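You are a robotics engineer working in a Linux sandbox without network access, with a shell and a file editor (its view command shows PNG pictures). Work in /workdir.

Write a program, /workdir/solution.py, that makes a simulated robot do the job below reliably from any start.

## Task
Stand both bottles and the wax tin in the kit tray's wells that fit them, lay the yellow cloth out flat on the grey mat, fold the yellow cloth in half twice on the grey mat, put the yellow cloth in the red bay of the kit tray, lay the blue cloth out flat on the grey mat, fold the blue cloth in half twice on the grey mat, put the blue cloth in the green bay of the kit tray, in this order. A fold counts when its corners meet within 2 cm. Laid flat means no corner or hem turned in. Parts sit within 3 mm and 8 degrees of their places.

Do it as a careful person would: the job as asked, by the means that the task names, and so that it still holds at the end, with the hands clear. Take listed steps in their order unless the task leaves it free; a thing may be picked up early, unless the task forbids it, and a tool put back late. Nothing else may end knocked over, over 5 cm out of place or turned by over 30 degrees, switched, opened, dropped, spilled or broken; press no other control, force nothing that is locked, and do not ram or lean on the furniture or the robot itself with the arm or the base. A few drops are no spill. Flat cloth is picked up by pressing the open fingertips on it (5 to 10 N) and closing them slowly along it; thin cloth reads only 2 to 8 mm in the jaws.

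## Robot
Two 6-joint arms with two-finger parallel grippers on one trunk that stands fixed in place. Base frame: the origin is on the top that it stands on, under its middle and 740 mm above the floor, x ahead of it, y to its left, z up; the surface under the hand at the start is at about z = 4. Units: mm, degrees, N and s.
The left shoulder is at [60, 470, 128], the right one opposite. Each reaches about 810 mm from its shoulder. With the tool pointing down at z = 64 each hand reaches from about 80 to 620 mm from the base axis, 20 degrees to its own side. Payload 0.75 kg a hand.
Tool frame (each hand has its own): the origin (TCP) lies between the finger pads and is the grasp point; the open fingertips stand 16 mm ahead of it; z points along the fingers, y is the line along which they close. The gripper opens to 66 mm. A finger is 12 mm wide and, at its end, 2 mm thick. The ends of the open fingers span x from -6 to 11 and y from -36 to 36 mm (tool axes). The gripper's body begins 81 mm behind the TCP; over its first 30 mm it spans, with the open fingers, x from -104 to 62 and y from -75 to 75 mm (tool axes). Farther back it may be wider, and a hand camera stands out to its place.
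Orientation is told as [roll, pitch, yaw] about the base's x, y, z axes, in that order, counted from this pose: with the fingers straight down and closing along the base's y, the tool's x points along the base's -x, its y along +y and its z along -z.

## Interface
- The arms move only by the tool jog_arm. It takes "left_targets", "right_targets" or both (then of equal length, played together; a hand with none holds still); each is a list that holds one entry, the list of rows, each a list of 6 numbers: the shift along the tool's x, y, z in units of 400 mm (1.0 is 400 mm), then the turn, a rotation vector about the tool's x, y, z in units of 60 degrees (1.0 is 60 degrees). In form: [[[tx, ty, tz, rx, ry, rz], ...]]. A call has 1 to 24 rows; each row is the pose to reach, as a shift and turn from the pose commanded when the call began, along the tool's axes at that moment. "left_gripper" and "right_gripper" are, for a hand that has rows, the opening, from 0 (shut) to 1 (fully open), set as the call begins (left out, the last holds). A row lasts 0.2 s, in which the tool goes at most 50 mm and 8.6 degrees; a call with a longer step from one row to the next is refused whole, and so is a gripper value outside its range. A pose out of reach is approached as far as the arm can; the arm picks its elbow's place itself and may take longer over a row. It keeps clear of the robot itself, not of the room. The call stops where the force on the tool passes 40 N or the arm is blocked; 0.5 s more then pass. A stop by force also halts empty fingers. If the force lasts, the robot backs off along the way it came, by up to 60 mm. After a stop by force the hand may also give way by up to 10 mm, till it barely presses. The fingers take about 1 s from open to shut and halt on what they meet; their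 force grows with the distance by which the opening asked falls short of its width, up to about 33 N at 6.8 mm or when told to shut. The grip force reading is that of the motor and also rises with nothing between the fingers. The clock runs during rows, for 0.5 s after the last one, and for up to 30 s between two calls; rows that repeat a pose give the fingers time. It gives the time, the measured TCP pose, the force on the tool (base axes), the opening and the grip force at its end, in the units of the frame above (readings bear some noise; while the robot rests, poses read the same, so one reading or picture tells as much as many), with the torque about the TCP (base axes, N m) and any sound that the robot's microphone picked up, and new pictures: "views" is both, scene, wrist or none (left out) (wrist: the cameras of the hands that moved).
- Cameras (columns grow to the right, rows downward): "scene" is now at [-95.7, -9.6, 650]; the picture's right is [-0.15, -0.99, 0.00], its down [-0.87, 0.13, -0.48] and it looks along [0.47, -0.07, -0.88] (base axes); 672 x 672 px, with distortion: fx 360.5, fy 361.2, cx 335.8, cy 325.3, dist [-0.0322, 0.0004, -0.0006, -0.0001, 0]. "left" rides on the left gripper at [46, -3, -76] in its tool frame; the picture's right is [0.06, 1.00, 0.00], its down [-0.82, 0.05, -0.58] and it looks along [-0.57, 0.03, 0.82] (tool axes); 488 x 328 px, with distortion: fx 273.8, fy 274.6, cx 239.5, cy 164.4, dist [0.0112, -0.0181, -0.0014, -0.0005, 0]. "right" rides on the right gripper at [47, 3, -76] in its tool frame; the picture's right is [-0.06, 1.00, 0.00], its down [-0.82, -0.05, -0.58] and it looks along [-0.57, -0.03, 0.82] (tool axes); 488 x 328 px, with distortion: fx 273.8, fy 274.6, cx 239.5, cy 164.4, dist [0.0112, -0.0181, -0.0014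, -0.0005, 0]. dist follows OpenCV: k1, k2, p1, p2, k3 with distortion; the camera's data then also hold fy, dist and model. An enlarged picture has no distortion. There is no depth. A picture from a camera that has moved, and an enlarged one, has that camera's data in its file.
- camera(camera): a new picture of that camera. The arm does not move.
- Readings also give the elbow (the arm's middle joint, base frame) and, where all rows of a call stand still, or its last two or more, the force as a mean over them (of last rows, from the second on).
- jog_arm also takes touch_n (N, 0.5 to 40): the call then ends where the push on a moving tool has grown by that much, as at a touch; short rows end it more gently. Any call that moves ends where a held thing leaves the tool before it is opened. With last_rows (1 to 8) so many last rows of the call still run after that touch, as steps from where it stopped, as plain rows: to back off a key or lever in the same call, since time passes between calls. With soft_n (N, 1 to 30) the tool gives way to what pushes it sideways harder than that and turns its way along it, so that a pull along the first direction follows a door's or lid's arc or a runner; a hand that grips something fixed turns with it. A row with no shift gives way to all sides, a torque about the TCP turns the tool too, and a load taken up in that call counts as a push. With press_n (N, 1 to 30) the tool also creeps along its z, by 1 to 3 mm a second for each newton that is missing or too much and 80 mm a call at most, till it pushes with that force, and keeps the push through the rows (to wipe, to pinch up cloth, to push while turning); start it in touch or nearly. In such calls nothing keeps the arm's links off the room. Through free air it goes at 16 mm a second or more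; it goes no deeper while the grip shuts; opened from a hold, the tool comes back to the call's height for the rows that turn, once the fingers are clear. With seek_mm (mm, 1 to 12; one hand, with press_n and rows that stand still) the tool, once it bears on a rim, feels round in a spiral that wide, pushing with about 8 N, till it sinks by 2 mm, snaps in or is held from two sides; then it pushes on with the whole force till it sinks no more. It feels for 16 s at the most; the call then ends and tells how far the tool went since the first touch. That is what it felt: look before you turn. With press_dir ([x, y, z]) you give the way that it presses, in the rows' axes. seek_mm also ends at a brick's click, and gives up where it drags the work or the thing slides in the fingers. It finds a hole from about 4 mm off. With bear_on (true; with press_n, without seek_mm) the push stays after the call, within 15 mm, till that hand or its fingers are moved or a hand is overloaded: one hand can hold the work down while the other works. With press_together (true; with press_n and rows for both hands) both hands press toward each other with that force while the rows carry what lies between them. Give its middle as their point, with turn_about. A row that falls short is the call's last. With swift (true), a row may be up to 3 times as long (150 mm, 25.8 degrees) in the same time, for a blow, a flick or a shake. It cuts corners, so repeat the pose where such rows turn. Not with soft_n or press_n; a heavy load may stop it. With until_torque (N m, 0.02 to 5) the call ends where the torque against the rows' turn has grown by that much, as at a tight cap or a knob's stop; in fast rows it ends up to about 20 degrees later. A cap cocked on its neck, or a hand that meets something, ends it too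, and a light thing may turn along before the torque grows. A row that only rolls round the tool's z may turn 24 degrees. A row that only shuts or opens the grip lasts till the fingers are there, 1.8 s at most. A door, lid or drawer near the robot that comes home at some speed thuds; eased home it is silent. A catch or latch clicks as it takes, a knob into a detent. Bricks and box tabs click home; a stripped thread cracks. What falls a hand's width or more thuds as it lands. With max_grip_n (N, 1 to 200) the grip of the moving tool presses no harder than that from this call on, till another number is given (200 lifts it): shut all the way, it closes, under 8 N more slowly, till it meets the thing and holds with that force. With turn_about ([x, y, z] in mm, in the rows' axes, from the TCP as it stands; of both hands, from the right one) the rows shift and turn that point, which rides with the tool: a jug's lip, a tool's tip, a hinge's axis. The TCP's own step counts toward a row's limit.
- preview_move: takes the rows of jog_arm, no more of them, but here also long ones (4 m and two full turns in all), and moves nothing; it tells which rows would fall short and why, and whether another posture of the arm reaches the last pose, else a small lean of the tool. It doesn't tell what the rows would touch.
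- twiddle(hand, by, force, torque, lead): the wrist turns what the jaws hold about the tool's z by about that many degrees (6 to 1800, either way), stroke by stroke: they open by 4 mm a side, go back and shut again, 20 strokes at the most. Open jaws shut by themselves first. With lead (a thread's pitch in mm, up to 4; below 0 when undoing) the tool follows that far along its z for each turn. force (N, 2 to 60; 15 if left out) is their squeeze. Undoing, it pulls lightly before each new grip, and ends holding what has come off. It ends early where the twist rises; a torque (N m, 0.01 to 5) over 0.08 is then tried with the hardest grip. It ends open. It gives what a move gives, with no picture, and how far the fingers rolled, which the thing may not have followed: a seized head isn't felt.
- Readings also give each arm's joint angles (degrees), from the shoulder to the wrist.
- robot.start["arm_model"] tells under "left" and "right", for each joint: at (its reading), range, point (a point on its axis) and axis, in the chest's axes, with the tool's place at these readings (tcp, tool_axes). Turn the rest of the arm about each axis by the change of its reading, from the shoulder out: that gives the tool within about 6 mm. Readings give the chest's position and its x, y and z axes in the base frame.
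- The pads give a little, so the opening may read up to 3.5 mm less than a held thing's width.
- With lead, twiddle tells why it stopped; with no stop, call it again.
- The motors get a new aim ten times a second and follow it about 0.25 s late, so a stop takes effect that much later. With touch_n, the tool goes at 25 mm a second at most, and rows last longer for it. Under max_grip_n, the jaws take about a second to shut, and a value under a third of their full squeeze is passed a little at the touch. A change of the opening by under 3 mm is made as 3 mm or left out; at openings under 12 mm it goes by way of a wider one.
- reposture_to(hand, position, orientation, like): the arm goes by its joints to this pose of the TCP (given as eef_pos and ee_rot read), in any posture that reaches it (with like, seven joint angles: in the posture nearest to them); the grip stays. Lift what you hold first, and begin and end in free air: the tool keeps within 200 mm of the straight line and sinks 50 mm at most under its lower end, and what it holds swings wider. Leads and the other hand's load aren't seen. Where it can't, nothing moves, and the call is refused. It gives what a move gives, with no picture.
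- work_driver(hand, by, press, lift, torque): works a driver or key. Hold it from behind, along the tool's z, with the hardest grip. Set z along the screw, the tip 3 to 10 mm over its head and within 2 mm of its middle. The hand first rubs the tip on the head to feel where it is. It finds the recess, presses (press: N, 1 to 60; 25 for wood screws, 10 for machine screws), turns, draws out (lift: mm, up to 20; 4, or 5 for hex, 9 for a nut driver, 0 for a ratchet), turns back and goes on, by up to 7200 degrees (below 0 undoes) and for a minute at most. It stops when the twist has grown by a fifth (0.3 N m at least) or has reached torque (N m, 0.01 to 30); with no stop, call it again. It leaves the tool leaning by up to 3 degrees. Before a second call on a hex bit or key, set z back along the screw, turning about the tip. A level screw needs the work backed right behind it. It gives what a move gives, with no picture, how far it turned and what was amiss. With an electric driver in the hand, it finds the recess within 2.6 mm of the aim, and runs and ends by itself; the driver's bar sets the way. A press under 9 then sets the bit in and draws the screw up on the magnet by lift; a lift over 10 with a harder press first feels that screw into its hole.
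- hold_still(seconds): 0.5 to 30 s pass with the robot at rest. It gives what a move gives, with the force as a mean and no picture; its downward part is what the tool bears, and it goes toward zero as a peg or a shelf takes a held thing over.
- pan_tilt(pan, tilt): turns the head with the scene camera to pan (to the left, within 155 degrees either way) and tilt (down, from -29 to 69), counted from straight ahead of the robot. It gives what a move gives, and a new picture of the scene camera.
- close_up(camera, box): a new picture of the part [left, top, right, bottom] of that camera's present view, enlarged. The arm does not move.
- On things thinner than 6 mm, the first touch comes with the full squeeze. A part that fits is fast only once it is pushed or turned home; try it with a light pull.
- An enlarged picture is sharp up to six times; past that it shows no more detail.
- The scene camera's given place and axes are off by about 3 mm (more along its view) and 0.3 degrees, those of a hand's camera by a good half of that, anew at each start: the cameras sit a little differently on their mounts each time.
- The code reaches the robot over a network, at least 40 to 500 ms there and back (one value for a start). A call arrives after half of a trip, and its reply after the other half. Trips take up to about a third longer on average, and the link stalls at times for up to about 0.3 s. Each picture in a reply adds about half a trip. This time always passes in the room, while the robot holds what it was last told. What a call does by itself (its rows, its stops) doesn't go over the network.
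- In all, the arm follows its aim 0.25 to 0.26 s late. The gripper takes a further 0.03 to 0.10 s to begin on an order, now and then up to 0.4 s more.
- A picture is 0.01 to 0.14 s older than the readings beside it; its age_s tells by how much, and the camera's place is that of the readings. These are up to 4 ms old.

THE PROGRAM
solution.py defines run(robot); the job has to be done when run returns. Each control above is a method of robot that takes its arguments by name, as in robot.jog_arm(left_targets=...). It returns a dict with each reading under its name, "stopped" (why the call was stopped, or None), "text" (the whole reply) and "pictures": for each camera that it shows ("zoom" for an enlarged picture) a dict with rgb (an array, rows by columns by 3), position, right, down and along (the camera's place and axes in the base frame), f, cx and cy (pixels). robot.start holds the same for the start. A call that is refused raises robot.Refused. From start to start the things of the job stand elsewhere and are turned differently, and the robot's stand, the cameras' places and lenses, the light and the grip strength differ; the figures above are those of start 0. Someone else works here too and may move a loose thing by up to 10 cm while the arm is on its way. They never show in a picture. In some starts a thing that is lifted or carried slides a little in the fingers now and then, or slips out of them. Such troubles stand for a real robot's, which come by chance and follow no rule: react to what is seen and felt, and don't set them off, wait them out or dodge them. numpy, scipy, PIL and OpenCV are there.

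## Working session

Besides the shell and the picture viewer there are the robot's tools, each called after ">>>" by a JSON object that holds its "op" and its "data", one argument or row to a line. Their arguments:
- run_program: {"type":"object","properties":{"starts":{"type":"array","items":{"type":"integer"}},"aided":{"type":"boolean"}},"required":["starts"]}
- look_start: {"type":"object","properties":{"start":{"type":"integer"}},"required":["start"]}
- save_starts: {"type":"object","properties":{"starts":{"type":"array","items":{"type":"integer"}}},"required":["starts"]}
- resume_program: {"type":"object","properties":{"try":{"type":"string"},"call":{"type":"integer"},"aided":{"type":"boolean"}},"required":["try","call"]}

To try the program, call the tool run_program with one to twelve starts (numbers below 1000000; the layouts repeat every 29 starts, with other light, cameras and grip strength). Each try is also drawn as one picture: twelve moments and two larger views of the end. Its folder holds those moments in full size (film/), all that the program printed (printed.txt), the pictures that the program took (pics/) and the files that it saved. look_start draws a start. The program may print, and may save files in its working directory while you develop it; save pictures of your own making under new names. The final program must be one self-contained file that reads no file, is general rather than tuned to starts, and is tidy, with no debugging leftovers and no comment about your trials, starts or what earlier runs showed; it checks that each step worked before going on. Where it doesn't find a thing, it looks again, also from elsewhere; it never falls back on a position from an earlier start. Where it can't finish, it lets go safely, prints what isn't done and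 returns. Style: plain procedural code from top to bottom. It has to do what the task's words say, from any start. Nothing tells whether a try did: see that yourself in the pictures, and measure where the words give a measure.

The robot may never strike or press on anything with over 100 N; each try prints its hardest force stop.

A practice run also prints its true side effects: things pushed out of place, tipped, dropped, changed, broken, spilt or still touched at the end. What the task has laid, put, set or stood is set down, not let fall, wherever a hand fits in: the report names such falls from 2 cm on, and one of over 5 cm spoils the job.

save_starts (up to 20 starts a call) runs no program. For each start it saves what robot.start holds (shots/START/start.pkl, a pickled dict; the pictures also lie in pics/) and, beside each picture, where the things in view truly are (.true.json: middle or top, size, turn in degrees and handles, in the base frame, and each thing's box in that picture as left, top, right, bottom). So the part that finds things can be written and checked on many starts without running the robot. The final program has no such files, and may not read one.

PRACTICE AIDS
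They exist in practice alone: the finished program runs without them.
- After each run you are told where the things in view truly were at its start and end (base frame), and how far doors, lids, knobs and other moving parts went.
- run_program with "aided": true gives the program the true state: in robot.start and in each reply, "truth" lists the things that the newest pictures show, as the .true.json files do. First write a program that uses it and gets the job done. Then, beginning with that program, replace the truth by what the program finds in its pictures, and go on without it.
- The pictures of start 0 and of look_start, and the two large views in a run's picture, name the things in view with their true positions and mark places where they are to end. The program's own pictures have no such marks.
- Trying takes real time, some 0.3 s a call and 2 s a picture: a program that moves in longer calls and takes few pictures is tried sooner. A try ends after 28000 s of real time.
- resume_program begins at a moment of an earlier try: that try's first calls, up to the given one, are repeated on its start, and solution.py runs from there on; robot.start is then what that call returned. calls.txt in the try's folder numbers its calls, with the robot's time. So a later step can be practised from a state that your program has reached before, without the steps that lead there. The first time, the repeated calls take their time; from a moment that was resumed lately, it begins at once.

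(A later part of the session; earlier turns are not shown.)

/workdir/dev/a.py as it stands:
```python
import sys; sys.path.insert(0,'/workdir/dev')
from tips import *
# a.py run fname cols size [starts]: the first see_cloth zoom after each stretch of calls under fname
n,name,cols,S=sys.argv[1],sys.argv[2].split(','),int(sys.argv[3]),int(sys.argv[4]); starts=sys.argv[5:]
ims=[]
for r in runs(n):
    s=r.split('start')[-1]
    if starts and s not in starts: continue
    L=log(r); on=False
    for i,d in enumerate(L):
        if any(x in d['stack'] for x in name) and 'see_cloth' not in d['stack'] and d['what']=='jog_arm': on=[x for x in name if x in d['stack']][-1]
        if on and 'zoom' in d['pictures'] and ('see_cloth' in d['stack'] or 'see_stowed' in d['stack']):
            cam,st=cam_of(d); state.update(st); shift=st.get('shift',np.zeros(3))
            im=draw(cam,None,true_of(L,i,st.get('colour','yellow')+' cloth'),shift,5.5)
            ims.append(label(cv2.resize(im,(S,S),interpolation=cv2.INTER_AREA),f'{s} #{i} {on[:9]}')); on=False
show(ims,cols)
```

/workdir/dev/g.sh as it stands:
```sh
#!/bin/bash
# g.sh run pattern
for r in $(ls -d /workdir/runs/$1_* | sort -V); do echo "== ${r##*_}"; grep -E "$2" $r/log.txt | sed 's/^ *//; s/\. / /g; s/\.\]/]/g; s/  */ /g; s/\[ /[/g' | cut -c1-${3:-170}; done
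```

```bash
cd /workdir; python dev/lays.py 022 | tail -50; python dev/fe.py 022 fold_across
```

```text
22 5b #224 0.98>0.97 c3 d 5/246 z14 a104 s24 | c2 d 0/228 z 5 a 89 s94 T204 w1
22 5b #255 0.97>0.96 c3 d 6/234 z13 a151 s 4 | c2 d10/233 z19 a106 s44 T192 w-1
22 5b #286 0.97>0.97 c3 d 2/235 z 9 a121 s13 | c2 d 2/224 z 5 a102 s65 T196 w1
22 6y #56 0.51>0.78 c1 d15/229 z21 a 98 s20 | c2 d22/ 29 z21 a102 s14 T196 w1
22 6y #80 0.78>0.93 c2 d 1/184 z 7 a 95 s89 | c3 d 8/189 z14 a120 s27 T176 w1
22 6y #104 0.93>0.97 c1 d 3/238 z12 a107 s53 | c0 d 3/246 z 8 a 94 s78 T203 w1
22 6y #135 0.99>0.99 c2 d 1/241 z 5 a102 s67 | c3 d 3/242 z16 a101 s29 T200 w1
22 6y #166 1.00>0.97 c2 d 1/242 z 6 a 99 s74 | c3 d10/243 z17 a149 s 8 T196 w-1
22 6b #300 0.50>0.82 c3 d 5/225 z12 a 99 s13 | c2 d79/ 80 z17 a108 s46 T196 w-1
22 6b #322 0.82>0.95 c3 d 2/241 z 6 a 95 s69 | c2 d 8/237 z15 a 80 s79 T194 w-1
22 6b #356 0.98>0.98 c0 d 3/242 z 5 a 88 s93 | c1 d 2/247 z 5 a106 s65 T194 w-1
22 6b #389 0.99>0.97 c3 d 3/250 z 5 a101 s30 | c0 d 3/242 z14 a 83 s42 T202 w1
22 7y #35 0.37>0.96 c3 d13/134 z 1 a 74 s28 | c2 d 4/115 z 1 a 85 s76 T144 w-1
22 7b #160 0.37>0.92 c3 d10/234 z21 a 69 s11 | c0 d 8/125 z18 a 38 s 7 T178 w-1
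22 7b #182 0.92>0.98 c2 d 6/253 z13 a 79 s75 | c1 d 2/235 z 5 a101 s78 T204 w-1
22 7b #215 0.98>0.99 c3 d 4/249 z12 a 98 s67 | c0 d 3/245 z 7 a 93 s75 T198 w-1
22 7b #248 1.00>0.97 c2 d 3/251 z10 a 88 s88 | c3 d 2/240 z 7 a137 s15 T208 w1
22 7b #284 0.99>0.97 c1 d22/224 z21 a131 s22 | c0 d 0/239 z 5 a105 s68 T186 w1
22 8y #55 0.47>0.33 c2 d 6/201 z13 a 95 s58 | c1 d 2/128 z 1 a 91 s73 T136 w1 SETBACK
22 8y #83 0.33>0.33 c2 d 7/157 z16 a 60 s31 | c0 d 1/ 94 z 5 a 96 s87 T227 w-1
22 8y #108 0.33>0.81 c3 d48/ 58 z 5 a123 s24 | c0 d23/175 z19 a118 s26 T231 w-1
22 8y #133 0.81>0.94 c2 d 7/184 z 5 a 68 s13 | c1 d 6/210 z 9 a133 s16 T202 w-1
22 8y #171 0.93>0.96 c3 d 2/239 z 5 a 88 s56 | c0 d 1/231 z 8 a 91 s38 T208 w-1
22 8b #331 0.67>0.97 c1 d26/180 z12 a138 s10 | c0 d 2/172 z 7 a 86 s78 T190 w-1
22 8b #365 1.00>0.96 c1 d11/231 z13 a136 s10 | c0 d 1/239 z 5 a103 s65 T198 w1
22 9y #35 0.46>0.87 c3 d 1/155 z 4 a 90 s90 | c2 d 1/ 81 z 5 a 87 s84 T180 w-1
22 9y #58 0.87>0.99 c0 d 1/254 z 5 a 88 s88 | c1 d 1/240 z 5 a 91 s74 T211 w-1
22 9y #96 0.99>0.98 c3 d 1/246 z 7 a 91 s89 | c2 d 9/240 z 5 a 88 s36 T196 w-1
22 9b #225 0.50>0.93 c1 d 2/135 z 1 a100 s79 | c0 d 1/120 z 5 a 85 s91 T211 w1
22 9b #260 0.96>0.98 c3 d 1/239 z 5 a 98 s85 | c0 d 9/237 z16 a 98 s66 T208 w1
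22 9b #284 0.98>0.97 c3 d12/239 z22 a 93 s26 | c0 d 2/235 z 5 a109 s54 T209 w-1
22 9b #318 0.96>0.98 c2 d 7/234 z14 a 96 s65 | c3 d 0/239 z 5 a 98 s59 T223 w1
22 10y #56 0.39>0.71 c2 d27/171 z 4 a118 s25 | c1 d109/115 z 9 a124 s27 T189 w-1
22 10y #78 0.71>0.96 c1 d 1/172 z 5 a 92 s70 | c0 d 5/112 z10 a 81 s81 T224 w-1
22 10y #109 0.97>0.93 c0 d 2/238 z 1 a 85 s56 | c3 d 1/246 z 5 a101 s72 T201 w1
22 10y #159 0.93>0.94 c2 d 0/224 z 5 a 86 s55 | c3 d16/231 z19 a122 s20 T197 w1
22 10b #294 0.46>0.74 c2 d31/197 z14 a 88 s25 | c1 d55/155 z11 a 87 s20 T214 w1
22 10b #318 0.74>0.98 c3 d 1/151 z 5 a 96 s89 | c0 d 2/135 z 9 a 91 s91 T211 w1
22 11y #56 0.40>0.96 c2 d 4/216 z11 a 79 s64 | c3 d25/114 z 5 a105 s65 T201 w-1
22 11y #87 0.97>0.94 c1 d 1/245 z 5 a 95 s77 | c0 d 6/226 z 1 a 94 s85 T222 w-1
22 11y #109 0.94>0.92 c1 d22/224 z21 a130 s21 | c0 d 2/221 z20 a 84 s45 T202 w1
22 11y #140 0.96>0.93 c2 d 1/238 z 9 a109 s57 | c3 d16/218 z17 a135 s12 T204 w1
22 11y #162 0.93>0.96 c2 d 8/231 z16 a103 s11 | c3 d19/238 z 9 a110 s40 T208 w-1
22 11b #289 0.57>0.85 c3 d20/165 z15 a 65 s 4 | c2 d71/ 92 z 9 a106 s 9 T210 w1
22 11b #313 0.85>0.83 c3 d18/239 z 5 a114 s41 | c2 d16/186 z 5 a 95 s59 T210 w-1
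22 11b #336 0.83>0.93 c0 d 2/234 z 5 a 87 s92 | c1 d 1/153 z 5 a101 s76 T205 w-1
22 11b #359 0.93>0.97 c3 d23/219 z 5 a121 s33 | c2 d 1/232 z 5 a 96 s90 T201 w-1
22 11b #393 0.98>0.98 c0 d21/218 z 5 a124 s23 | c1 d 7/237 z11 a128 s23 T190 w-1
22 11b #427 0.97>0.97 c3 d 3/230 z 5 a109 s48 | c0 d 6/238 z16 a 90 s70 T206 w1
0.42>0.42:d21/91 0.42>0.48:d58/80 0.23>0.43:d57/92 0.41>0.38:d5/103 0.38>0.63:d8/189 0.30>0.41:d9/123 0.40>0.53:d3/103 0.32>0.37:d6/115 0.39>0.38:d4/117 0.29>0.63:d7/123 0.43>0.38:d2/115 0.31>0.59:d6/128 0.42>0.51:d3/ 0.32>0.50:d6/126 0.26>0.37:d7/126 0.43>0.47:d3/ 0.31>0.50:d6/125 0.50>0.67:d1/105 0.27>0.50:d20/91 0.33>0.39:d4/ 0.25>0.46:d22/78 0.41>0.40:d3/ 0.30>0.57:d5/109
 0 y L top-bot [-17  11  -7] R [  0 -12  -4] | bot moved [262   4   8] [248  22   8] | z far 7.0 11.0 ['hands=1 width=30 iron=hover']
 0 b L top-bot [ 25  18 -10] R [-7  4 -2] | bot moved [217  -9  14] [246 -25  -1] | z far 7.0 15.0 ['hands=2 width=30 iron=pin']
 1 y L top-bot [-3 -2  3] R [ 5 14  8] | bot moved [-1  0  0] [3 0 0] | z far 15.0 11.0 ['hands=1 width=30 iron=hover']
 1 b L top-bot [ 4 -6 -4] R [-14  -9   1] | bot moved [237   2  -9] [252 -11  -2] | z far 13.0 22.0 ['hands=2 width=44 iron=pin']
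 2 y L top-bot [ -6 -10  19] R [ 9 11  1] | bot moved [6 4 0] [ 2 -1  0] | z far 24.0 24.0 ['hands=1 width=44 iron=hover']
 2 b L top-bot [-12  -2  -5] R [-7 -7 -4] | bot moved [251   8  -5] [255   3  -6] | z far 5.0 5.0 ['hands=2 width=30 iron=pin']
 3 y L top-bot [  8   2 -15] R [-4 -8  1] | bot moved [242 -21  15] [254 -16 -13] | z far 5.0 11.0 ['hands=1 width=30 iron=hover']
 4 y L top-bot [-8  7 -2] R [-10   1  -6] | bot moved [244  12 -16] [243  -9   1] | z far 5.0 11.0 ['hands=1 width=30 iron=hover']
 4 b L top-bot [-13  -5  16] R [25 21  1] | bot moved [ 0  2 -4] [-3  0 -6] | z far 5.0 8.0 ['hands=1 width=44 iron=pin']
 5 y L top-bot [ 2 -5  7] R [-2  5 -3] | bot moved [-4  2  0] [ 0 -1 -2] | z far 15.0 25.0 ['hands=1 width=44 iron=hover']
 6 y L top-bot [-15 -19  -5] R [-18 -45 -11] | bot moved [246 -15  -6] [235   0   7] | z far 6.0 3.0 ['hands=2 width=30 iron=pin']
 6 b L top-bot [  0 -15   4] R [-5 11  1] | bot moved [ 0  2 -1] [-2 -1  0] | z far 19.0 11.0 ['hands=1 width=30 iron=hover']
 7 y L top-bot [12 15 -7] R [-2  1 -6] | bot moved [234   6   6] [241  13  -5] | z far 5.0 5.0 ['hands=2 width=30 iron=pin']
 8 y L top-bot [ 7  9 -9] R [ -3  -4 -12] | bot moved [232   3  -6] [249   6   6] | z far 5.0 5.0 ['hands=2 width=44 iron=pin']
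 8 b L top-bot [  6 -19   7] R [0 0 9] | bot moved [-2  5 -1] [-2 -3  0] | z far 15.0 18.0 ['hands=1 width=30 iron=hover']
 9 y L top-bot [ 9  0 -9] R [-11  -9 -14] | bot moved [237  -3   3] [256  10   4] | z far 5.0 5.0 ['hands=1 width=30 iron=pin']
 9 b L top-bot [-4 -1 11] R [-10   0   0] | bot moved [3 5 0] [3 4 0] | z far 5.0 18.0 ['hands=2 width=30 iron=hover']
10 y L top-bot [-40  10  11] R [17 15 17] | bot moved [ 6  0 -6] [ 1 -3  0] | z far 24.0 5.0 ['hands=1 width=30 iron=pin']
10 b L top-bot [ 11 -15   1] R [ 2  2 12] | bot moved [-2  0  0] [0 0 0] | z far 13.0 10.0 ['hands=2 width=44 iron=hover']
11 y L top-bot [  2  12 -18] R [ 23 -21  -5] | bot moved [235 -36  14] [199 -14  -2] | z far 5.0 7.0 ['hands=1 width=44 iron=pin']
11 b L top-bot [  8 -17  -4] R [-9  0  2] | bot moved [-6  3 -3] [ 2 -3 -8] | z far 14.0 5.0 ['hands=2 width=30 iron=hover']
```

```bash
cd /workdir; dev/g.sh 022 'CASE|FOLD2|HOLD|STOW|GIVEUP|EAR|D\[' 150 | head -150
```

```text
== start0
CASE 0 yellow depth=21 hands=1 width=30 force=7 bite=24 iron=hover ear=15
SEEN yellow area 0.39 [186 180 204 150] [5 69 19 14] rag 55 | 0.4 top 56.0 D[78, 115, 127, 153, 193, 224] z[2 36 7 5]
SEEN yellow area 0.41 [139 177 225 142] [9 8 29 17] rag 20 | 0.42 top 55.0 D[83, 106, 130, 147, 199, 217] z[1 37 21 7]
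SEEN yellow area 0.41 [128 263 95 273] [9 42 13 28] rag 26 | 0.42 top 32.0 D[82, 101, 107, 205, 238, 297] z[5 1 5 22]
SEEN yellow area 0.52 [234 131 256 154] [4 24 20 11] rag 18 | 0.48 top 39.0 D[37, 68, 162, 174, 189, 212] z[5 5 5 5]
SEEN yellow area 0.59 [370 44 264 230] [31 41 7 19] rag 252 | 0.58 top 32.0 D[86, 141, 191, 226, 243, 297] z[17 25 18 29]
SEEN yellow area 0.66 [254 109 260 238] [16 11 0 2] rag 11 | 0.63 top 28.0 D[89, 156, 223, 244, 246, 310] z[5 10 5 4]
SEEN yellow area 0.65 [278 102 254 229] [0 5 1 5] rag 3 | 0.66 top 27.0 D[109, 144, 222, 242, 248, 332] z[10 16 13 18]
HOLD [('l', 1.4, [2.0, -0.0, -1.0]), ('r', 1.4, [-3.0, -2.0, -2.0])] [23 8 12 22]
SEEN yellow area 0.52 [259 129 254 130] [3 1 9 7] rag 4 | 0.52 top 22.0 D[13, 21, 233, 244, 245, 256] z[13 6 10 14]
FOLD2
HOLD [('r', 1.8, [61.0, -18.0, -89.0])] [11 6 10 32]
SEEN yellow area 0.22 [79 110 181 165] [7 8 35 15] rag 31 | 0.23 top 46.0 D[23, 60, 70, 72, 90, 141] z[29 5 5 13]
STOW
STOWED [10, 34, 95, 104, 127, 136] [6 8 11 6] 0.33 [[9.0, -76.0], [55.0, 165.0], [-5.0, 161.0], [-14.0, -64.0]] 45.0
CASE 0 blue depth=27 hands=2 width=30 force=13 bite=24 iron=pin ear=0
SEEN blue area 0.24 [119 158 126 140] [9 19 4 37] rag 41 | 0.23 top 48.0 D[55, 82, 84, 113, 116, 188] z[1 1 1 33]
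SEEN blue area 0.42 [105 181 172 263] [23 10 6 23] rag 21 | 0.43 top 32.0 D[20, 102, 180, 188, 189, 190] z[5 6 5 9]
SEEN blue area 0.47 [208 186 261 91] [2 9 8 2] rag 24 | 0.43 top 38.0 D[47, 115, 178, 182, 189, 210] z[5 5 15 16]
SEEN blue area 0.47 [196 162 214 204] [38 17 4 16] rag 66 | 0.45 top 40.0 D[62, 148, 184, 196, 209, 235] z[21 5 13 5]
SEEN blue area 0.43 [230 179 153 188] [12 8 18 27] rag 63 | 0.44 top 36.0 D[36, 187, 212, 215, 221, 236] z[5 15 8 13]
SEEN blue area 0.85 [227 255 240 239] [13 16 13 12] rag 21 | 0.85 top 25.0 D[193, 215, 245, 250, 310, 326] z[5 13 19 12]
HOLD [('l', 1.8, [-5.0, -5.0, -4.0]), ('r', 1.4, [4.0, -3.0, 12.0])] [34 15 9 18]
SEEN blue area 0.49 [256 128 253 118] [3 0 3 4] rag 20 | 0.49 top 20.0 D[8, 32, 222, 226, 241, 245] z[16 14 9 19]
FOLD2
HOLD [('r', 1.4, [42.0, -12.0, -79.0])] [11 14 9 33]
SEEN blue area 0.27 [205 105 130 130] [18 15 5 7] rag 24 | 0.29 top 39.0 D[31, 63, 76, 121, 131, 144] z[5 12 9 29]
STOW
STOWED [8, 50, 121, 122, 142, 143] [6 25 31 21] 0.33 [[42.0, -102.0], [-29.0, 92.0], [-77.0, 59.0], [-33.0, -97.0]] 43.0
== start1
CASE 1 yellow depth=27 hands=1 width=30 force=13 bite=24 iron=hover ear=15
SEEN yellow area 0.40 [236 212 185 161] [2 120 14 11] rag 66 | 0.41 top 57.0 D[103, 106, 125, 137, 227, 229] z[1 18 1 5]
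SEEN yellow area 0.39 [130 318 76 274] [1 11 37 9] rag 36 | 0.38 top 28.0 D[83, 104, 169, 182, 248, 330] z[5 5 18 19]
SEEN yellow area 0.67 [245 150 263 264] [1 24 9 24] rag 16 | 0.63 top 31.0 D[119, 154, 208, 220, 252, 354] z[7 12 5 5]
HOLD [('l', 1.4, [-9.0, -0.0, 12.0]), ('r', 1.7, [-5.0, 1.0, 6.0])] [5 5 43 36]
SEEN yellow area 0.52 [257 133 257 128] [4 6 2 2] rag 2 | 0.5 top 17.0 D[5, 17, 236, 238, 250, 252] z[5 5 8 13]
FOLD2
HOLD [('r', 1.7, [-30.0, -32.0, -108.0])] [5 5 13 20]
SEEN yellow area 0.27 [201 133 103 133] [5 44 8 11] rag 30 | 0.26 top 51.0 D[71, 91, 97, 106, 117, 193] z[7 5 5 18]
STOW
STOWED [66, 96, 98, 116, 119, 202] [19 35 6 12] 0.25 [[74.0, 40.0], [-30.0, 118.0], [-18.0, -83.0], [43.0, -64.0]] 49.0
CASE 1 blue depth=21 hands=2 width=44 force=9 bite=24 iron=pin ear=0
SEEN blue area 0.28 [111 158 122 186] [5 20 5 13] rag 42 | 0.3 top 47.0 D[71, 124, 135, 137, 176, 207] z[1 1 1 1]
SEEN blue area 0.40 [131 198 128 306] [23 21 29 28] rag 27 | 0.41 top 28.0 D[29, 111, 124, 206, 214, 243] z[5 1 7 17]
SEEN blue area 0.54 [298 131 75 299] [48 0 1 1] rag 87 | 0.54 top 36.0 D[56, 122, 140, 196, 254, 301] z[6 9 5 5]
SEEN blue area 0.68 [256 146 231 224] [20 6 11 9] rag 7 | 0.65 top 38.0 D[94, 161, 203, 207, 233, 299] z[5 4 5 30]
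HOLD [('l', 1.4, [11.0, 2.0, -9.0]), ('r', 1.7, [9.0, 1.0, 16.0])] [13 22 42 36]
SEEN blue area 0.50 [256 128 260 120] [1 1 10 0] rag 10 | 0.51 top 17.0 D[8, 17, 238, 244, 247, 253] z[8 14 13 12]
FOLD2
HOLD [('r', 1.7, [48.0, -50.0, -87.0])] [9 13 35 19]
SEEN blue area 0.29 [129 112 159 177] [22 18 28 6] rag 25 | 0.28 top 37.0 D[34, 98, 104, 107, 139, 184] z[5 8 6 16]
STOW
GIVEUP the cloth was not caught
== start2
CASE 2 yellow depth=21 hands=1 width=44 force=9 bite=34 iron=hover ear=0
SEEN yellow area 0.40 [168 176 190 142] [19 20 20 11] rag 54 | 0.4 top 52.0 D[104, 104, 136, 150, 196, 218] z[1 2 27 4]
SEEN yellow area 0.58 [210 168 315 221] [15 78 10 24] rag 73 | 0.53 top 35.0 D[34, 139, 163, 220, 228, 310] z[1 18 17 5]
HOLD [('l', 1.2, [1.0, 4.0, 2.0]), ('r', 1.6, [3.0, -9.0, 8.0])] [31 5 5 36]
SEEN yellow area 0.52 [257 135 258 128] [12 5 4 3] rag 8 | 0.5 top 25.0 D[14, 22, 236, 245, 247, 256] z[24 5 5 6]
FOLD2
HOLD [('r', 1.6, [-42.0, -25.0, -104.0])] [16 5 5 24]
SEEN yellow area 0.34 [202 72 137 214] [24 1 4 3] rag 13 | 0.33 top 40.0 D[35, 66, 77, 106, 131, 183] z[5 12 5 12]
STOW
STOWED [37, 107, 113, 188, 192, 223] [8 21 4 12] 0.46 [[47.0, -51.0], [109.0, 116.0], [-88.0, 95.0], [-30.0, -105.0]] 45.0
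CASE 2 blue depth=27 hands=2 width=30 force=7 bite=34 iron=pin ear=1
SEEN blue area 0.33 [91 211 140 171] [2 12 9 24] rag 19 | 0.32 top 48.0 D[72, 122, 141, 150, 155, 218] z[1 1 1 1]
SEEN blue area 0.37 [129 143 184 364] [11 3 15 47] rag 12 | 0.37 top 30.0 D[63, 135, 157, 216, 243, 301] z[5 1 23 13]
SEEN blue area 0.54 [262 148 152 220] [3 22 2 2] rag 15 | 0.55 top 31.0 D[54, 127, 168, 216, 244, 245] z[5 29 5 12]
SEEN blue area 0.81 [163 253 258 262] [9 1 20 11] rag 16 | 0.8 top 29.0 D[151, 241, 246, 247, 298, 323] z[12 5 7 8]
HOLD [('l', 1.6, [2.0, 4.0, 12.0]), ('r', 1.8, [1.0, -4.0, 10.0])] [34 34 5 5]
SEEN blue area 0.48 [256 118 257 124] [2 2 7 4] rag 4 | 0.5 top 17.0 D[11, 13, 243, 244, 249, 251] z[10 9 5 5]
FOLD2
HOLD [('r', 2.1, [57.0, -14.0, -106.0])] [33 30 5 5]
SEEN blue area 0.27 [118 178 170 153] [10 13 91 9] rag 56 | 0.28 top 50.0 D[18, 45, 48, 108, 110, 154] z[6 10 5 9]
STOW
STOWED [46, 95, 138, 157, 204, 248] [6 11 5 14] 0.47 [[68.0, 23.0], [51.0, 167.0], [-107.0, 217.0], [-25.0, -35.0]] 45.0
== start3
CASE 3 yellow depth=27 hands=1 width=30 force=7 bite=34 iron=hover ear=0
SEEN yellow area 0.39 [170 185 148 176] [14 22 17 56] rag 38 | 0.39 top 52.0 D[88, 105, 122, 122, 185, 190] z[1 30 1 2]
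SEEN yellow area 0.38 [123 286 75 308] [18 37 23 13] rag 30 | 0.38 top 33.0 D[87, 92, 124, 225, 239, 326] z[3 3 13 5]
HOLD [('l', 1.5, [-2.0, 3.0, 1.0]), ('r', 1.7, [10.0, -8.0, 24.0])] [11 5 20 46]
SEEN yellow area 0.51 [259 132 250 126] [3 3 3 2] rag 4 | 0.5 top 20.0 D[9, 17, 241, 243, 249, 251] z[10 5 20 9]
FOLD2
HOLD [('r', 1.7, [64.0, -1.0, -106.0])] [10 5 29 38]
SEEN yellow area 0.30 [181 117 162 134] [29 32 8 11] rag 27 | 0.31 top 36.0 D[17, 85, 85, 99, 103, 129] z[6 5 26 9]
STOW
STOWED [16, 28, 114, 114, 134, 136] [35 39 14 6] 0.32 [[82.0, 48.0], [4.0, 118.0], [-23.0, -76.0], [57.0, -86.0]] 39.0
CASE 3 blue depth=21 hands=1 width=30 force=13 bite=34 iron=pin ear=1
SEEN blue area 0.27 [178 148 91 165] [1 56 3 5] rag 51 | 0.29 top 53.0 D[76, 109, 124, 131, 175, 185] z[1 1 1 1]
SEEN blue area 0.65 [162 176 278 262] [1 7 21 22] rag 18 | 0.63 top 28.0 D[71, 107, 122, 208, 240, 329] z[5 6 15 15]
SEEN blue area 0.75 [293 149 208 253] [22 16 2 1] rag 9 | 0.74 top 23.0 D[67, 194, 207, 223, 243, 277] z[5 6 5 8]
GIVEUP the cloth was not caught
== start4
CASE 4 yellow depth=21 hands=1 width=30 force=13 bite=24 iron=hover ear=1
SEEN yellow area 0.45 [211 190 191 150] [42 22 26 22] rag 35 | 0.43 top 49.0 D[108, 114, 115, 136, 201, 219] z[1 2 1 1]
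SEEN yellow area 0.38 [138 296 53 302] [19 44 1 8] rag 39 | 0.38 top 30.0 D[110, 113, 120, 207, 244, 312] z[1 5 13 5]
HOLD [('l', 1.3, [9.0, -3.0, 14.0]), ('r', 1.3, [1.0, -8.0, 17.0])] [41 11 5 33]
SEEN yellow area 0.48 [256 121 254 122] [2 2 5 7] rag 3 | 0.49 top 18.0 D[11, 12, 240, 240, 246, 247] z[18 12 5 7]
EAR [507.9 -152.1 18 ]
SEEN yellow area 0.49 [256 123 254 121] [2 2 3 7] rag 4 | 0.5 top 18.0 D[11, 12, 244, 245, 251, 252] z[8 8 5 7]
EAR after [515.9 -156.1 8 ]
FOLD2
HOLD [('r', 1.7, [55.0, 7.0, -109.0])] [19 8 5 15]
SEEN yellow area 0.28 [126 166 183 143] [5 16 84 7] rag 53 | 0.29 top 42.0 D[14, 60, 71, 100, 103, 148] z[8 8 5 18]
STOW
STOWED [12, 61, 66, 104, 105, 149] [7 6 5 18] 0.29 [[157.0, 182.0], [143.0, 356.0], [28.0, 256.0], [82.0, 173.0]] 40.0
CASE 4 blue depth=27 hands=1 width=44 force=9 bite=24 iron=pin ear=0
SEEN blue area 0.25 [148 143 133 188] [33 12 9 51] rag 53 | 0.25 top 48.0 D[47, 79, 100, 109, 113, 192] z[1 1 1 42]
SEEN blue area 0.59 [148 197 198 284] [8 24 2 42] rag 23 | 0.57 top 41.0 D[41, 111, 147, 157, 180, 193] z[6 5 41 5]
SEEN blue area 0.49 [96 270 265 162] [1 2 11 17] rag 13 | 0.47 top 42.0 D[37, 87, 111, 186, 202, 288] z[5 5 7 17]
SEEN blue area 0.71 [265 226 253 133] [6 4 23 1] rag 17 | 0.68 top 34.0 D[79, 192, 194, 205, 243, 284] z[13 5 5 7]
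HOLD [('l', 1.7, [-3.0, -2.0, -1.0]), ('r', 1.9, [1.0, -3.0, -3.0])] [25 8 12 26]
SEEN blue area 0.51 [253 128 260 130] [12 2 0 2] rag 5 | 0.49 top 28.0 D[21, 33, 224, 228, 245, 250] z[21 5 7 8]
FOLD2
HOLD [('r', 2.9, [-16.0, -8.0, -86.0])] [22 13 9 45]
SEEN blue area 0.27 [132 141 132 129] [15 7 7 1] rag 2 | 0.25 top 37.0 D[7, 25, 31, 46, 48, 57] z[21 9 5 8]
STOW
STOWED [8, 30, 34, 41, 48, 53] [25 9 6 7] 0.25 [[51.0, -67.0], [36.0, 59.0], [-65.0, 55.0], [-69.0, -75.0]] 31.0
== start5
CASE 5 yellow depth=27 hands=1 width=44 force=9 bite=24 iron=hover ear=1
SEEN yellow area 0.39 [207 182 164 163] [4 74 15 10] rag 53 | 0.4 top 50.0 D[72, 103, 122, 127, 218, 224] z[1 21 6 2]
SEEN yellow area 0.73 [213 224 181 266] [24 2 3 4] rag 26 | 0.73 top 38.0 D[114, 178, 215, 245, 249, 293] z[10 5 5 18]
HOLD [('l', 1.5, [-5.0, 0.0, 8.0]), ('r', 1.2, [-0.0, -8.0, 15.0])] [12 45 36 5]
SEEN yellow area 0.52 [256 134 259 125] [4 9 1 1] rag 2 | 0.5 top 21.0 D[6, 9, 242, 247, 247, 252] z[10 7 12 5]
FOLD2
HOLD [('r', 1.7, [-61.0, -5.0, -111.0])] [11 22 21 5]
SEEN yellow area 0.34 [236 127 159 137] [46 44 10 1] rag 29 | 0.33 top 47.0 D[8, 114, 115, 123, 130, 132] z[5 9 12 5]
STOW
STOWED [4, 10, 164, 167, 168, 171] [1 8 8 11] 0.35 [[42.0, -83.0], [61.0, 89.0], [-12.0, 113.0], [-30.0, -82.0]] 39.0
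CASE 5 blue depth=21 hands=1 width=30 force=7 bite=24 iron=pin ear=0
SEEN blue area 0.28 [108 149 149 178] [7 13 34 12] rag 64 | 0.31 top 50.0 D[84, 107, 133, 134, 162, 188] z[1 1 1 1]
SEEN blue area 0.61 [199 217 194 277] [7 41 22 11] rag 25 | 0.59 top 35.0 D[83, 106, 159, 176, 241, 332] z[5 5 8 16]
SEEN blue area 0.84 [253 132 284 277] [2 7 2 23] rag 39 | 0.8 top 25.0 D[103, 247, 248, 252, 257, 328] z[5 1 5 21]
GIVEUP the cloth was not caught
== start6
CASE 6 yellow depth=21 hands=2 width=30 force=7 bite=34 iron=pin ear=0
SEEN yellow area 0.41 [174 190 204 152] [39 24 28 17] rag 55 | 0.42 top 56.0 D[89, 102, 130, 140, 188, 203] z[1 2 8 1]
SEEN yellow area 0.55 [151 209 365 174] [22 38 43 17] rag 38 | 0.51 top 36.0 D[14, 167, 179, 216, 226, 319] z[23 21 21 5]
SEEN yellow area 0.80 [215 233 233 227] [10 14 2 4] rag 20 | 0.78 top 32.0 D[184, 195, 234, 245, 287, 323] z[7 5 7 14]
HOLD [('l', 1.3, [2.0, -0.0, 2.0]), ('r', 1.8, [16.0, 13.0, -1.0])] [1 5 21 27]
SEEN yellow area 0.52 [257 144 244 124] [5 3 23 3] rag 11 | 0.53 top 17.0 D[25, 50, 197, 217, 243, 264] z[1 5 10 12]
FOLD2
HOLD [('r', 1.6, [48.0, -26.0, -81.0])] [5 5 18 50]
SEEN yellow area 0.26 [125 80 164 153] [1 5 1 1] rag 9 | 0.26 top 75.0 D[23, 62, 79, 103, 117, 144] z[5 43 22 5]
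STOW
STOWED [17, 41, 102, 115, 132, 142] [5 13 6 11] 0.32 [[71.0, 71.0], [-25.0, 147.0], [-42.0, -47.0], [37.0, -72.0]] 46.0
CASE 6 blue depth=27 hands=1 width=30 force=13 bite=34 iron=hover ear=15
SEEN blue area 0.31 [110 168 160 209] [3 25 12 72] rag 35 | 0.32 top 49.0 D[80, 124, 130, 141, 155, 201] z[1 1 1 1]
SEEN blue area 0.52 [172 193 290 226] [4 40 3 36] rag 22 | 0.5 top 43.0 D[16, 96, 106, 221, 232, 317] z[5 5 17 12]
```

```bash
cd /workdir; python dev/a.py 022 fold_middle 6 240
```

```text
(no output)
```

View /workdir/view/a.png

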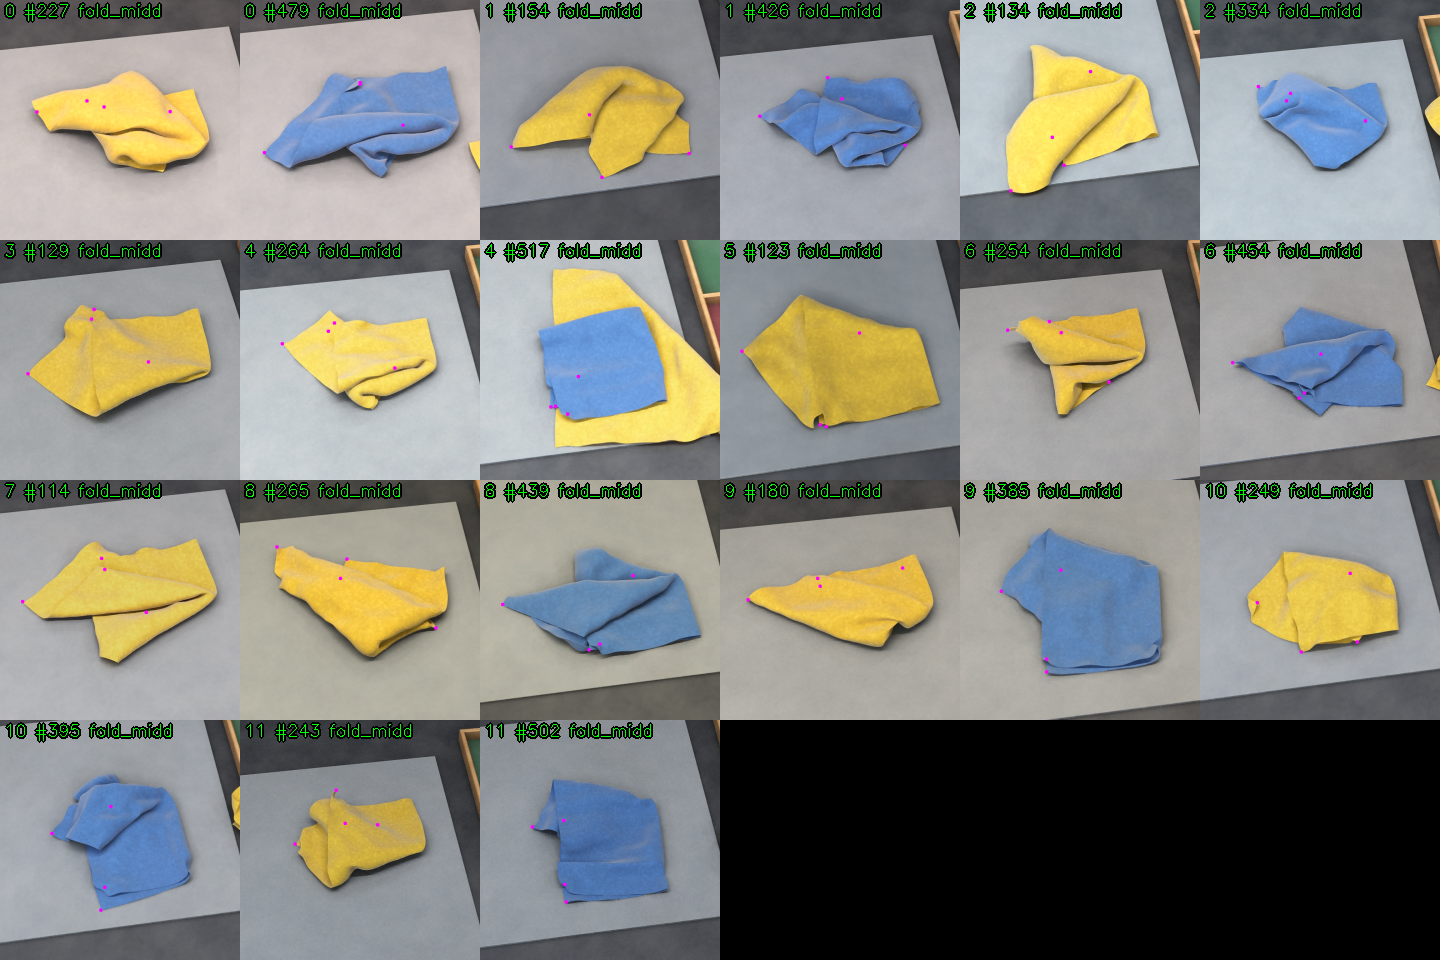

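```bash
cd /workdir; dev/g.sh 022 'EAR|CASE' 150 | grep -B1 -A1 'EAR \[' | cut -c1-110; echo; dev/g.sh 022 'SETBACK|GIVEUP' 150 | tr '\n' ';' | cut -c1-2500; echo; cat dev/tips.py | head -60; cat dev/harness.py
```

```text
CASE 4 yellow depth=21 hands=1 width=30 force=13 bite=24 iron=hover ear=1
EAR [507.9 -152.1 18 ]
EAR after [515.9 -156.1 8 ]
--
CASE 8 yellow depth=21 hands=2 width=44 force=9 bite=24 iron=pin ear=15
EAR [459.4 -132.8 17 ]
EAR after [460.4 -135.8 9 ]
--
CASE 9 yellow depth=27 hands=1 width=30 force=7 bite=24 iron=pin ear=15
EAR [509.7 -160.5 19 ]
EAR after [515.7 -163.5 8 ]
--
CASE 10 blue depth=27 hands=2 width=44 force=9 bite=34 iron=hover ear=1
EAR [254.3 -140 19 ]
EAR after [243.3 -151 6 ]

== start0;SETBACK stopped in row 4 (right hand): the force on the tool passed its limit at 40 N (the readings are from after the stop); the commanded pose is no;== start1;GIVEUP the cloth was not caught;== start2;== start3;GIVEUP the cloth was not caught;== start4;== start5;GIVEUP the cloth was not caught;== start6;== start7;GIVEUP the cloth was not caught;== start8;SETBACK stopped in row 11 (right hand): the force on the tool passed its limit at 51 N (the readings are from after the stop); the commanded pose is n;== start9;== start10;== start11;

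import sys; sys.path.insert(0,'/workdir/dev')
from load import *
exec(src())
def cam_of(d):
    st=pickle.loads(d['state']); return nudged(pic(d),st['scene error']),st
def true_of(L,i,name):
    for d in L[i::-1]:
        for t in d.get('truth') or []:
            if t['name']==name: return t
def draw(cam,sh,t,shift,z=3):
    im=cam['rgb'].copy()
    px=lambda p:tuple(int(v) for v in project(cam,np.r_[p[:2],z if len(p)<3 else p[2]]))
    if t:
        for k,c in enumerate(t['own_corners']): cv2.circle(im,px(np.array(c)+shift),5,(255,0,255),-1)
    if sh:
        for tp in sh['tips']:
            cv2.line(im,px(tp['place']),px(tp['place']-12*tp['inward']),(255,0,0),2); q=px(tp['place']-22*tp['inward'])
            cv2.putText(im,'%d'%(100*tp['clean']),(q[0]-12,q[1]+8),0,0.8,(0,0,0),4);cv2.putText(im,'%d'%(100*tp['clean']),(q[0]-12,q[1]+8),0,0.8,(255,255,255),2)
    return im
if __name__=='__main__':
    ims=[]
    for n in (9,10):
      for r in runs(n):
        L=log(r)
        zs=[i for i,d in enumerate(L) if 'zoom' in d['pictures']][2:]
        for i in zs[:1]+zs[-1:]:
            cam,st=cam_of(L[i]); shift=np.r_[st['mat'][:2]-true_of(L,i,'grey mat')['top'][:2],0]
            col=max(('yellow','blue'),key=lambda c:cloth_mask(cam,c).sum())
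            sh=cloth_shape(cam,col,3); ims.append(label(draw(cam,sh,true_of(L,i,col+' cloth'),shift),f'{r[-8:]} {i} {sh["area"]:.0f}'))
    show(ims[:15],5,scale=0.5)
    print(np.array(L[0]['arm_model']['left']['range']))


# ======== dev harness
import pickle as _pk, time as _tm, builtins as _bi, traceback as _tb, sys as _sys
np.set_printoptions(linewidth=200,suppress=True,precision=1)
_LOG=[]; _TXT=open('log.txt','w'); _PICS={}
def print(*a):
    _TXT.write(' '.join(str(x) for x in a)+'\n'); _TXT.flush()
def truth(name):
    for d in _LOG[::-1]:
        for t in d.get('truth') or []:
            if t['name']==name: return t
def _keep(r,what,args):
    d={k:v for k,v in r.items() if k not in('pictures','text')}
    d['pictures']={}
    for c,p in (r.get('pictures') or {}).items():
        d['pictures'][c]={k:v for k,v in p.items() if k!='rgb'}; d['pictures'][c]['n']=_PICS.get(c,0); _PICS[c]=_PICS.get(c,0)+1
    d['text']=r.get('text','')[:600] if what=='jog_arm' and ('press_n' in args or r.get('stopped')) else ''; d['what']=what; d['args']=args; d['wall']=_tm.time()
    d['stack']=[f.name for f in _tb.extract_stack() if f.filename.endswith('solution.py')][2:-2]
    d['state']=_pk.dumps({k:v for k,v in state.items() if k not in('robot','reply','scene','mount')})
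    _LOG.append(d); return d
class _Spy:
    def __init__(s,r): s.r=r; s.start=r.start; s.Refused=r.Refused; _keep(r.start,'start',{})
    def __getattr__(s,name):
        def call(**kw):
            t=_tm.time(); r=getattr(s.r,name)(**kw); d=_keep(r,name,kw)
            line=f"#{len(_LOG)-1} {'>'.join(x for x in d['stack'][-5:] if x not in('follow',))} {name if name!='jog_arm' else ''} t={r.get('time')} w={_tm.time()-t:.0f}"
            line+=''.join(f" {c}:{p['n']}" for c,p in d['pictures'].items())
            if name=='jog_arm':
                old=state['reply']; state['reply']=r
                for h in HANDS:
                    if h+'_targets' in kw: line+=f" |{h[0]} n{len(kw[h+'_targets'][0])} {where(h)} F{r[h+'_ft_force']} g{r[h+'_finger_gap']}/{r[h+'_gripper_force']}"
                state['reply']=old
                if r['stopped']: line+=' STOP '+r['stopped'][:120]
            print(line)
            return r
        return call
def tell(*names):
    for n in names:
        t=truth(n)
        if t: print('   TRUTH',n,t.get('own_corners',t.get('centre')),t.get('lies_open'),t.get('top_z',t.get('tilt')))
_inner=run
def run(robot):
    try: _inner(_Spy(robot))
    except Exception:
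        print(_tb.format_exc()); _bi.print(_tb.format_exc()[-300:])
    finally: _pk.dump(_LOG,open('log.pkl','wb'))
```

```bash
cd /workdir; dev/g.sh 022 'SEEN.*/.*/|IRON|FOLD1|PAIR|CASE' 150 | sed 's/SEEN //; s/area //; s/yellow/y/; s/blue/b/; s/PAIR.*/PAIR/; s/depth.*iron=/ /' | awk '/PAIR/{if(p)next;p=1;print;next}{p=0;print}' | head -120
```

```text
== start0
CASE 0 y  hover ear=15
PAIR
y 1.01 [255 256 252 254] [6 1 1 4] rag 3 | 0.98 top 13.0 o93/0/1 o103/0/2 o78/1/7 o109/1/3
FOLD1 -1.0
CASE 0 b  pin ear=0
PAIR
b 0.97 [242 255 252 250] [1 10 11 3] rag 9 | 0.94 top 17.0 o97/1/1 U166/8/13 o80/1/11 o94/1/7
PAIR
b 0.96 [251 242 249 257] [9 12 3 19] rag 12 | 0.93 top 22.0 o118/0/5 o84/0/10 o104/0/1 X175/12/6
IRON 3
b 0.98 [248 245 258 258] [9 12 5 15] rag 8 | 0.96 top 19.0 m119/0/6 o79/1/3 o99/0/1 U157/0/15
PAIR
b 0.97 [244 251 253 252] [14 11 10 2] rag 8 | 0.94 top 17.0 X155/7/1 U146/7/13 o78/0/11 o99/0/3
FOLD1 -1.0
== start1
CASE 1 y  hover ear=15
PAIR
y 0.99 [250 257 256 248] [0 1 16 4] rag 6 | 0.96 top 17.0 o109/1/1 o98/1/1 o109/1/13 o72/2/10
IRON 2
y 1.01 [251 259 258 248] [1 1 3 5] rag 3 | 0.99 top 15.0 o112/1/1 o98/1/1 X140/0/7 o69/2/11
FOLD1 1.0
CASE 1 b  pin ear=0
PAIR
b 1.00 [252 256 253 255] [18 1 7 4] rag 5 | 0.96 top 23.0 U169/12/14 o91/1/1 m125/0/17 o110/1/19
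PAIR
b 0.98 [259 263 251 237] [16 7 11 18] rag 5 | 0.95 top 22.0 X172/9/1 o110/1/1 m127/1/1 o81/2/17
IRON 3
b 0.98 [257 258 243 249] [17 8 7 1] rag 7 | 0.94 top 19.0 X171/12/1 o108/1/1 m123/2/1 o89/1/6
PAIR
b 0.95 [251 257 259 232] [18 5 10 14] rag 8 | 0.93 top 21.0 U170/9/17 o73/1/6 U143/1/15 o114/0/5
PAIR
b 0.99 [257 258 253 242] [6 11 4 9] rag 11 | 0.97 top 17.0 o88/2/7 o91/1/1 o90/2/6 X163/3/1
PAIR
b 1.00 [253 256 256 253] [18 13 8 4] rag 14 | 0.98 top 22.0 U145/4/17 o106/1/11 o85/1/18 o89/1/9
FOLD1 -1.0
== start2
CASE 2 y  hover ear=0
PAIR
y 1.01 [256 259 253 253] [7 1 9 3] rag 3 | 0.97 top 24.0 o97/1/1 o101/0/1 o101/0/20 o91/1/20
FOLD1 1.0
CASE 2 b  pin ear=1
PAIR
b 1.00 [257 250 251 260] [13 13 1 10] rag 6 | 0.98 top 17.0 U170/0/9 U144/4/13 o111/1/1 X145/2/1
IRON 0
IRON 1
b 1.00 [260 249 249 260] [14 12 1 10] rag 6 | 0.97 top 15.0 U171/0/10 U156/0/11 o114/1/1 X148/1/1
PAIR
b 0.99 [244 255 258 254] [8 13 7 12] rag 6 | 0.97 top 18.0 U160/3/12 U140/2/14 m136/2/1 X171/0/1
IRON 1
b 1.01 [254 255 258 255] [10 10 6 12] rag 4 | 1.0 top 15.0 U160/1/11 U145/0/11 X139/1/1 X168/1/1
FOLD1 -1.0
== start3
CASE 3 y  hover ear=0
PAIR
y 0.98 [257 242 248 261] [6 13 3 4] rag 5 | 0.96 top 29.0 o86/1/1 U164/5/25 o87/1/7 o113/1/1
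IRON 1
y 1.00 [259 246 250 257] [5 9 3 4] rag 5 | 0.98 top 22.0 o87/1/1 U125/1/18 o90/1/7 o113/1/1
FOLD1 -1.0
CASE 3 b  pin ear=1
PAIR
b 0.95 [256 246 247 254] [15 35 1 13] rag 25 | 0.93 top 34.0 U167/1/13 U171/23/30 o97/2/1 m122/1/16
IRON 0
IRON 1
b 0.95 [255 239 248 259] [15 35 1 13] rag 25 | 0.92 top 20.0 U162/1/13 X172/31/4 o93/1/1 o97/1/14
PAIR
b 0.98 [259 264 244 249] [30 13 21 8] rag 21 | 0.94 top 28.0 U167/1/10 U163/1/13 X175/22/1 X138/1/1
IRON 0
IRON 1
b 0.99 [255 253 252 254] [24 9 5 12] rag 19 | 0.97 top 17.0 o112/1/6 U156/1/12 o91/2/1 X170/1/1
PAIR
b 1.01 [253 256 256 256] [10 19 5 16] rag 9 | 0.98 top 22.0 U140/4/14 U168/5/18 X155/1/1 o111/1/13
IRON 1
b 1.01 [256 256 256 254] [10 19 5 16] rag 6 | 0.98 top 22.0 U138/4/13 U169/6/18 X153/1/1 m124/1/14
PAIR
b 0.99 [257 257 254 251] [24 8 16 13] rag 20 | 0.97 top 20.0 o111/1/7 U132/0/9 X163/2/1 o111/3/6
FOLD1 1.0
== start4
CASE 4 y  hover ear=1
PAIR
y 1.00 [252 259 250 250] [3 17 1 1] rag 4 | 0.97 top 16.0 o88/0/1 U146/8/12 o91/1/8 o115/1/3
IRON 1
y 1.01 [259 260 249 250] [4 15 2 1] rag 5 | 0.99 top 18.0 o87/1/1 U125/5/14 o89/1/9 o115/1/3
PAIR
y 1.01 [255 252 256 257] [21 2 6 3] rag 12 | 0.99 top 16.0 U166/0/11 o91/2/1 m130/1/1 o94/1/1
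IRON 0
y 1.01 [256 251 257 257] [15 2 6 3] rag 5 | 0.99 top 18.0 m120/1/9 o89/1/1 m121/0/1 o93/1/1
PAIR
y 1.01 [251 256 257 258] [1 17 2 10] rag 3 | 0.98 top 15.0 o84/1/1 X168/12/8 o87/1/2 m120/1/8
IRON 1
y 1.02 [257 257 257 257] [2 14 1 9] rag 4 | 1.0 top 20.0 o83/1/1 U168/4/16 o87/2/3 m123/1/8
PAIR
y 0.96 [257 263 254 228] [4 19 9 1] rag 9 | 0.94 top 22.0 o85/2/1 m125/1/11 o115/1/1 X157/1/7
PAIR
y 1.00 [254 260 256 247] [17 13 8 4] rag 7 | 0.98 top 23.0 U160/7/19 U165/3/13 m124/0/7 o91/1/1
FOLD1 -1.0
CASE 4 b  pin ear=0
PAIR
b 0.65 [197 394 507 252] [16 1 323 0] rag 126 | 0.94 top 17.0 m138/1/6 U146/1/13 X177/52/2 o82/2/5
PAIR
b 0.99 [249 250 257 257] [24 5 9 9] rag 15 | 0.95 top 30.0 X139/2/1 o107/1/1 o108/2/16 o115/1/1
PAIR
b 0.97 [253 247 251 254] [9 14 4 20] rag 8 | 0.95 top 25.0 o114/0/1 m124/0/15 m121/1/9 X171/20/3
IRON 3
b 0.99 [253 249 257 257] [7 13 1 19] rag 8 | 0.97 top 23.0 o111/1/1 o112/1/16 o99/3/9 X176/20/4
PAIR
b 0.63 [598 462 167 267] [16 364 1 7] rag 120 | 0.97 top 19.0 o85/1/1 X178/129/1 o97/1/7 m125/1/15
PAIR
b 0.98 [257 249 248 254] [17 6 11 8] rag 23 | 0.96 top 24.0 o106/0/5 o103/1/9 X160/18/4 m132/2/1
FOLD1 1.0
== start5
CASE 5 y  hover ear=1
PAIR
y 1.02 [254 259 257 252] [6 4 2 5] rag 5 | 0.99 top 25.0 o103/1/1 o108/1/8 o111/0/21 o76/0/11
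FOLD1 1.0
CASE 5 b  pin ear=0
PAIR
b 0.99 [257 257 250 249] [10 1 22 1] rag 11 | 0.97 top 17.0 U153/0/10 o96/2/1 U159/13/13 o105/0/12
IRON 2
b 1.01 [254 257 255 254] [10 0 19 2] rag 8 | 0.98 top 17.0 U154/0/10 o96/1/1 U172/12/13 o101/0/12
```

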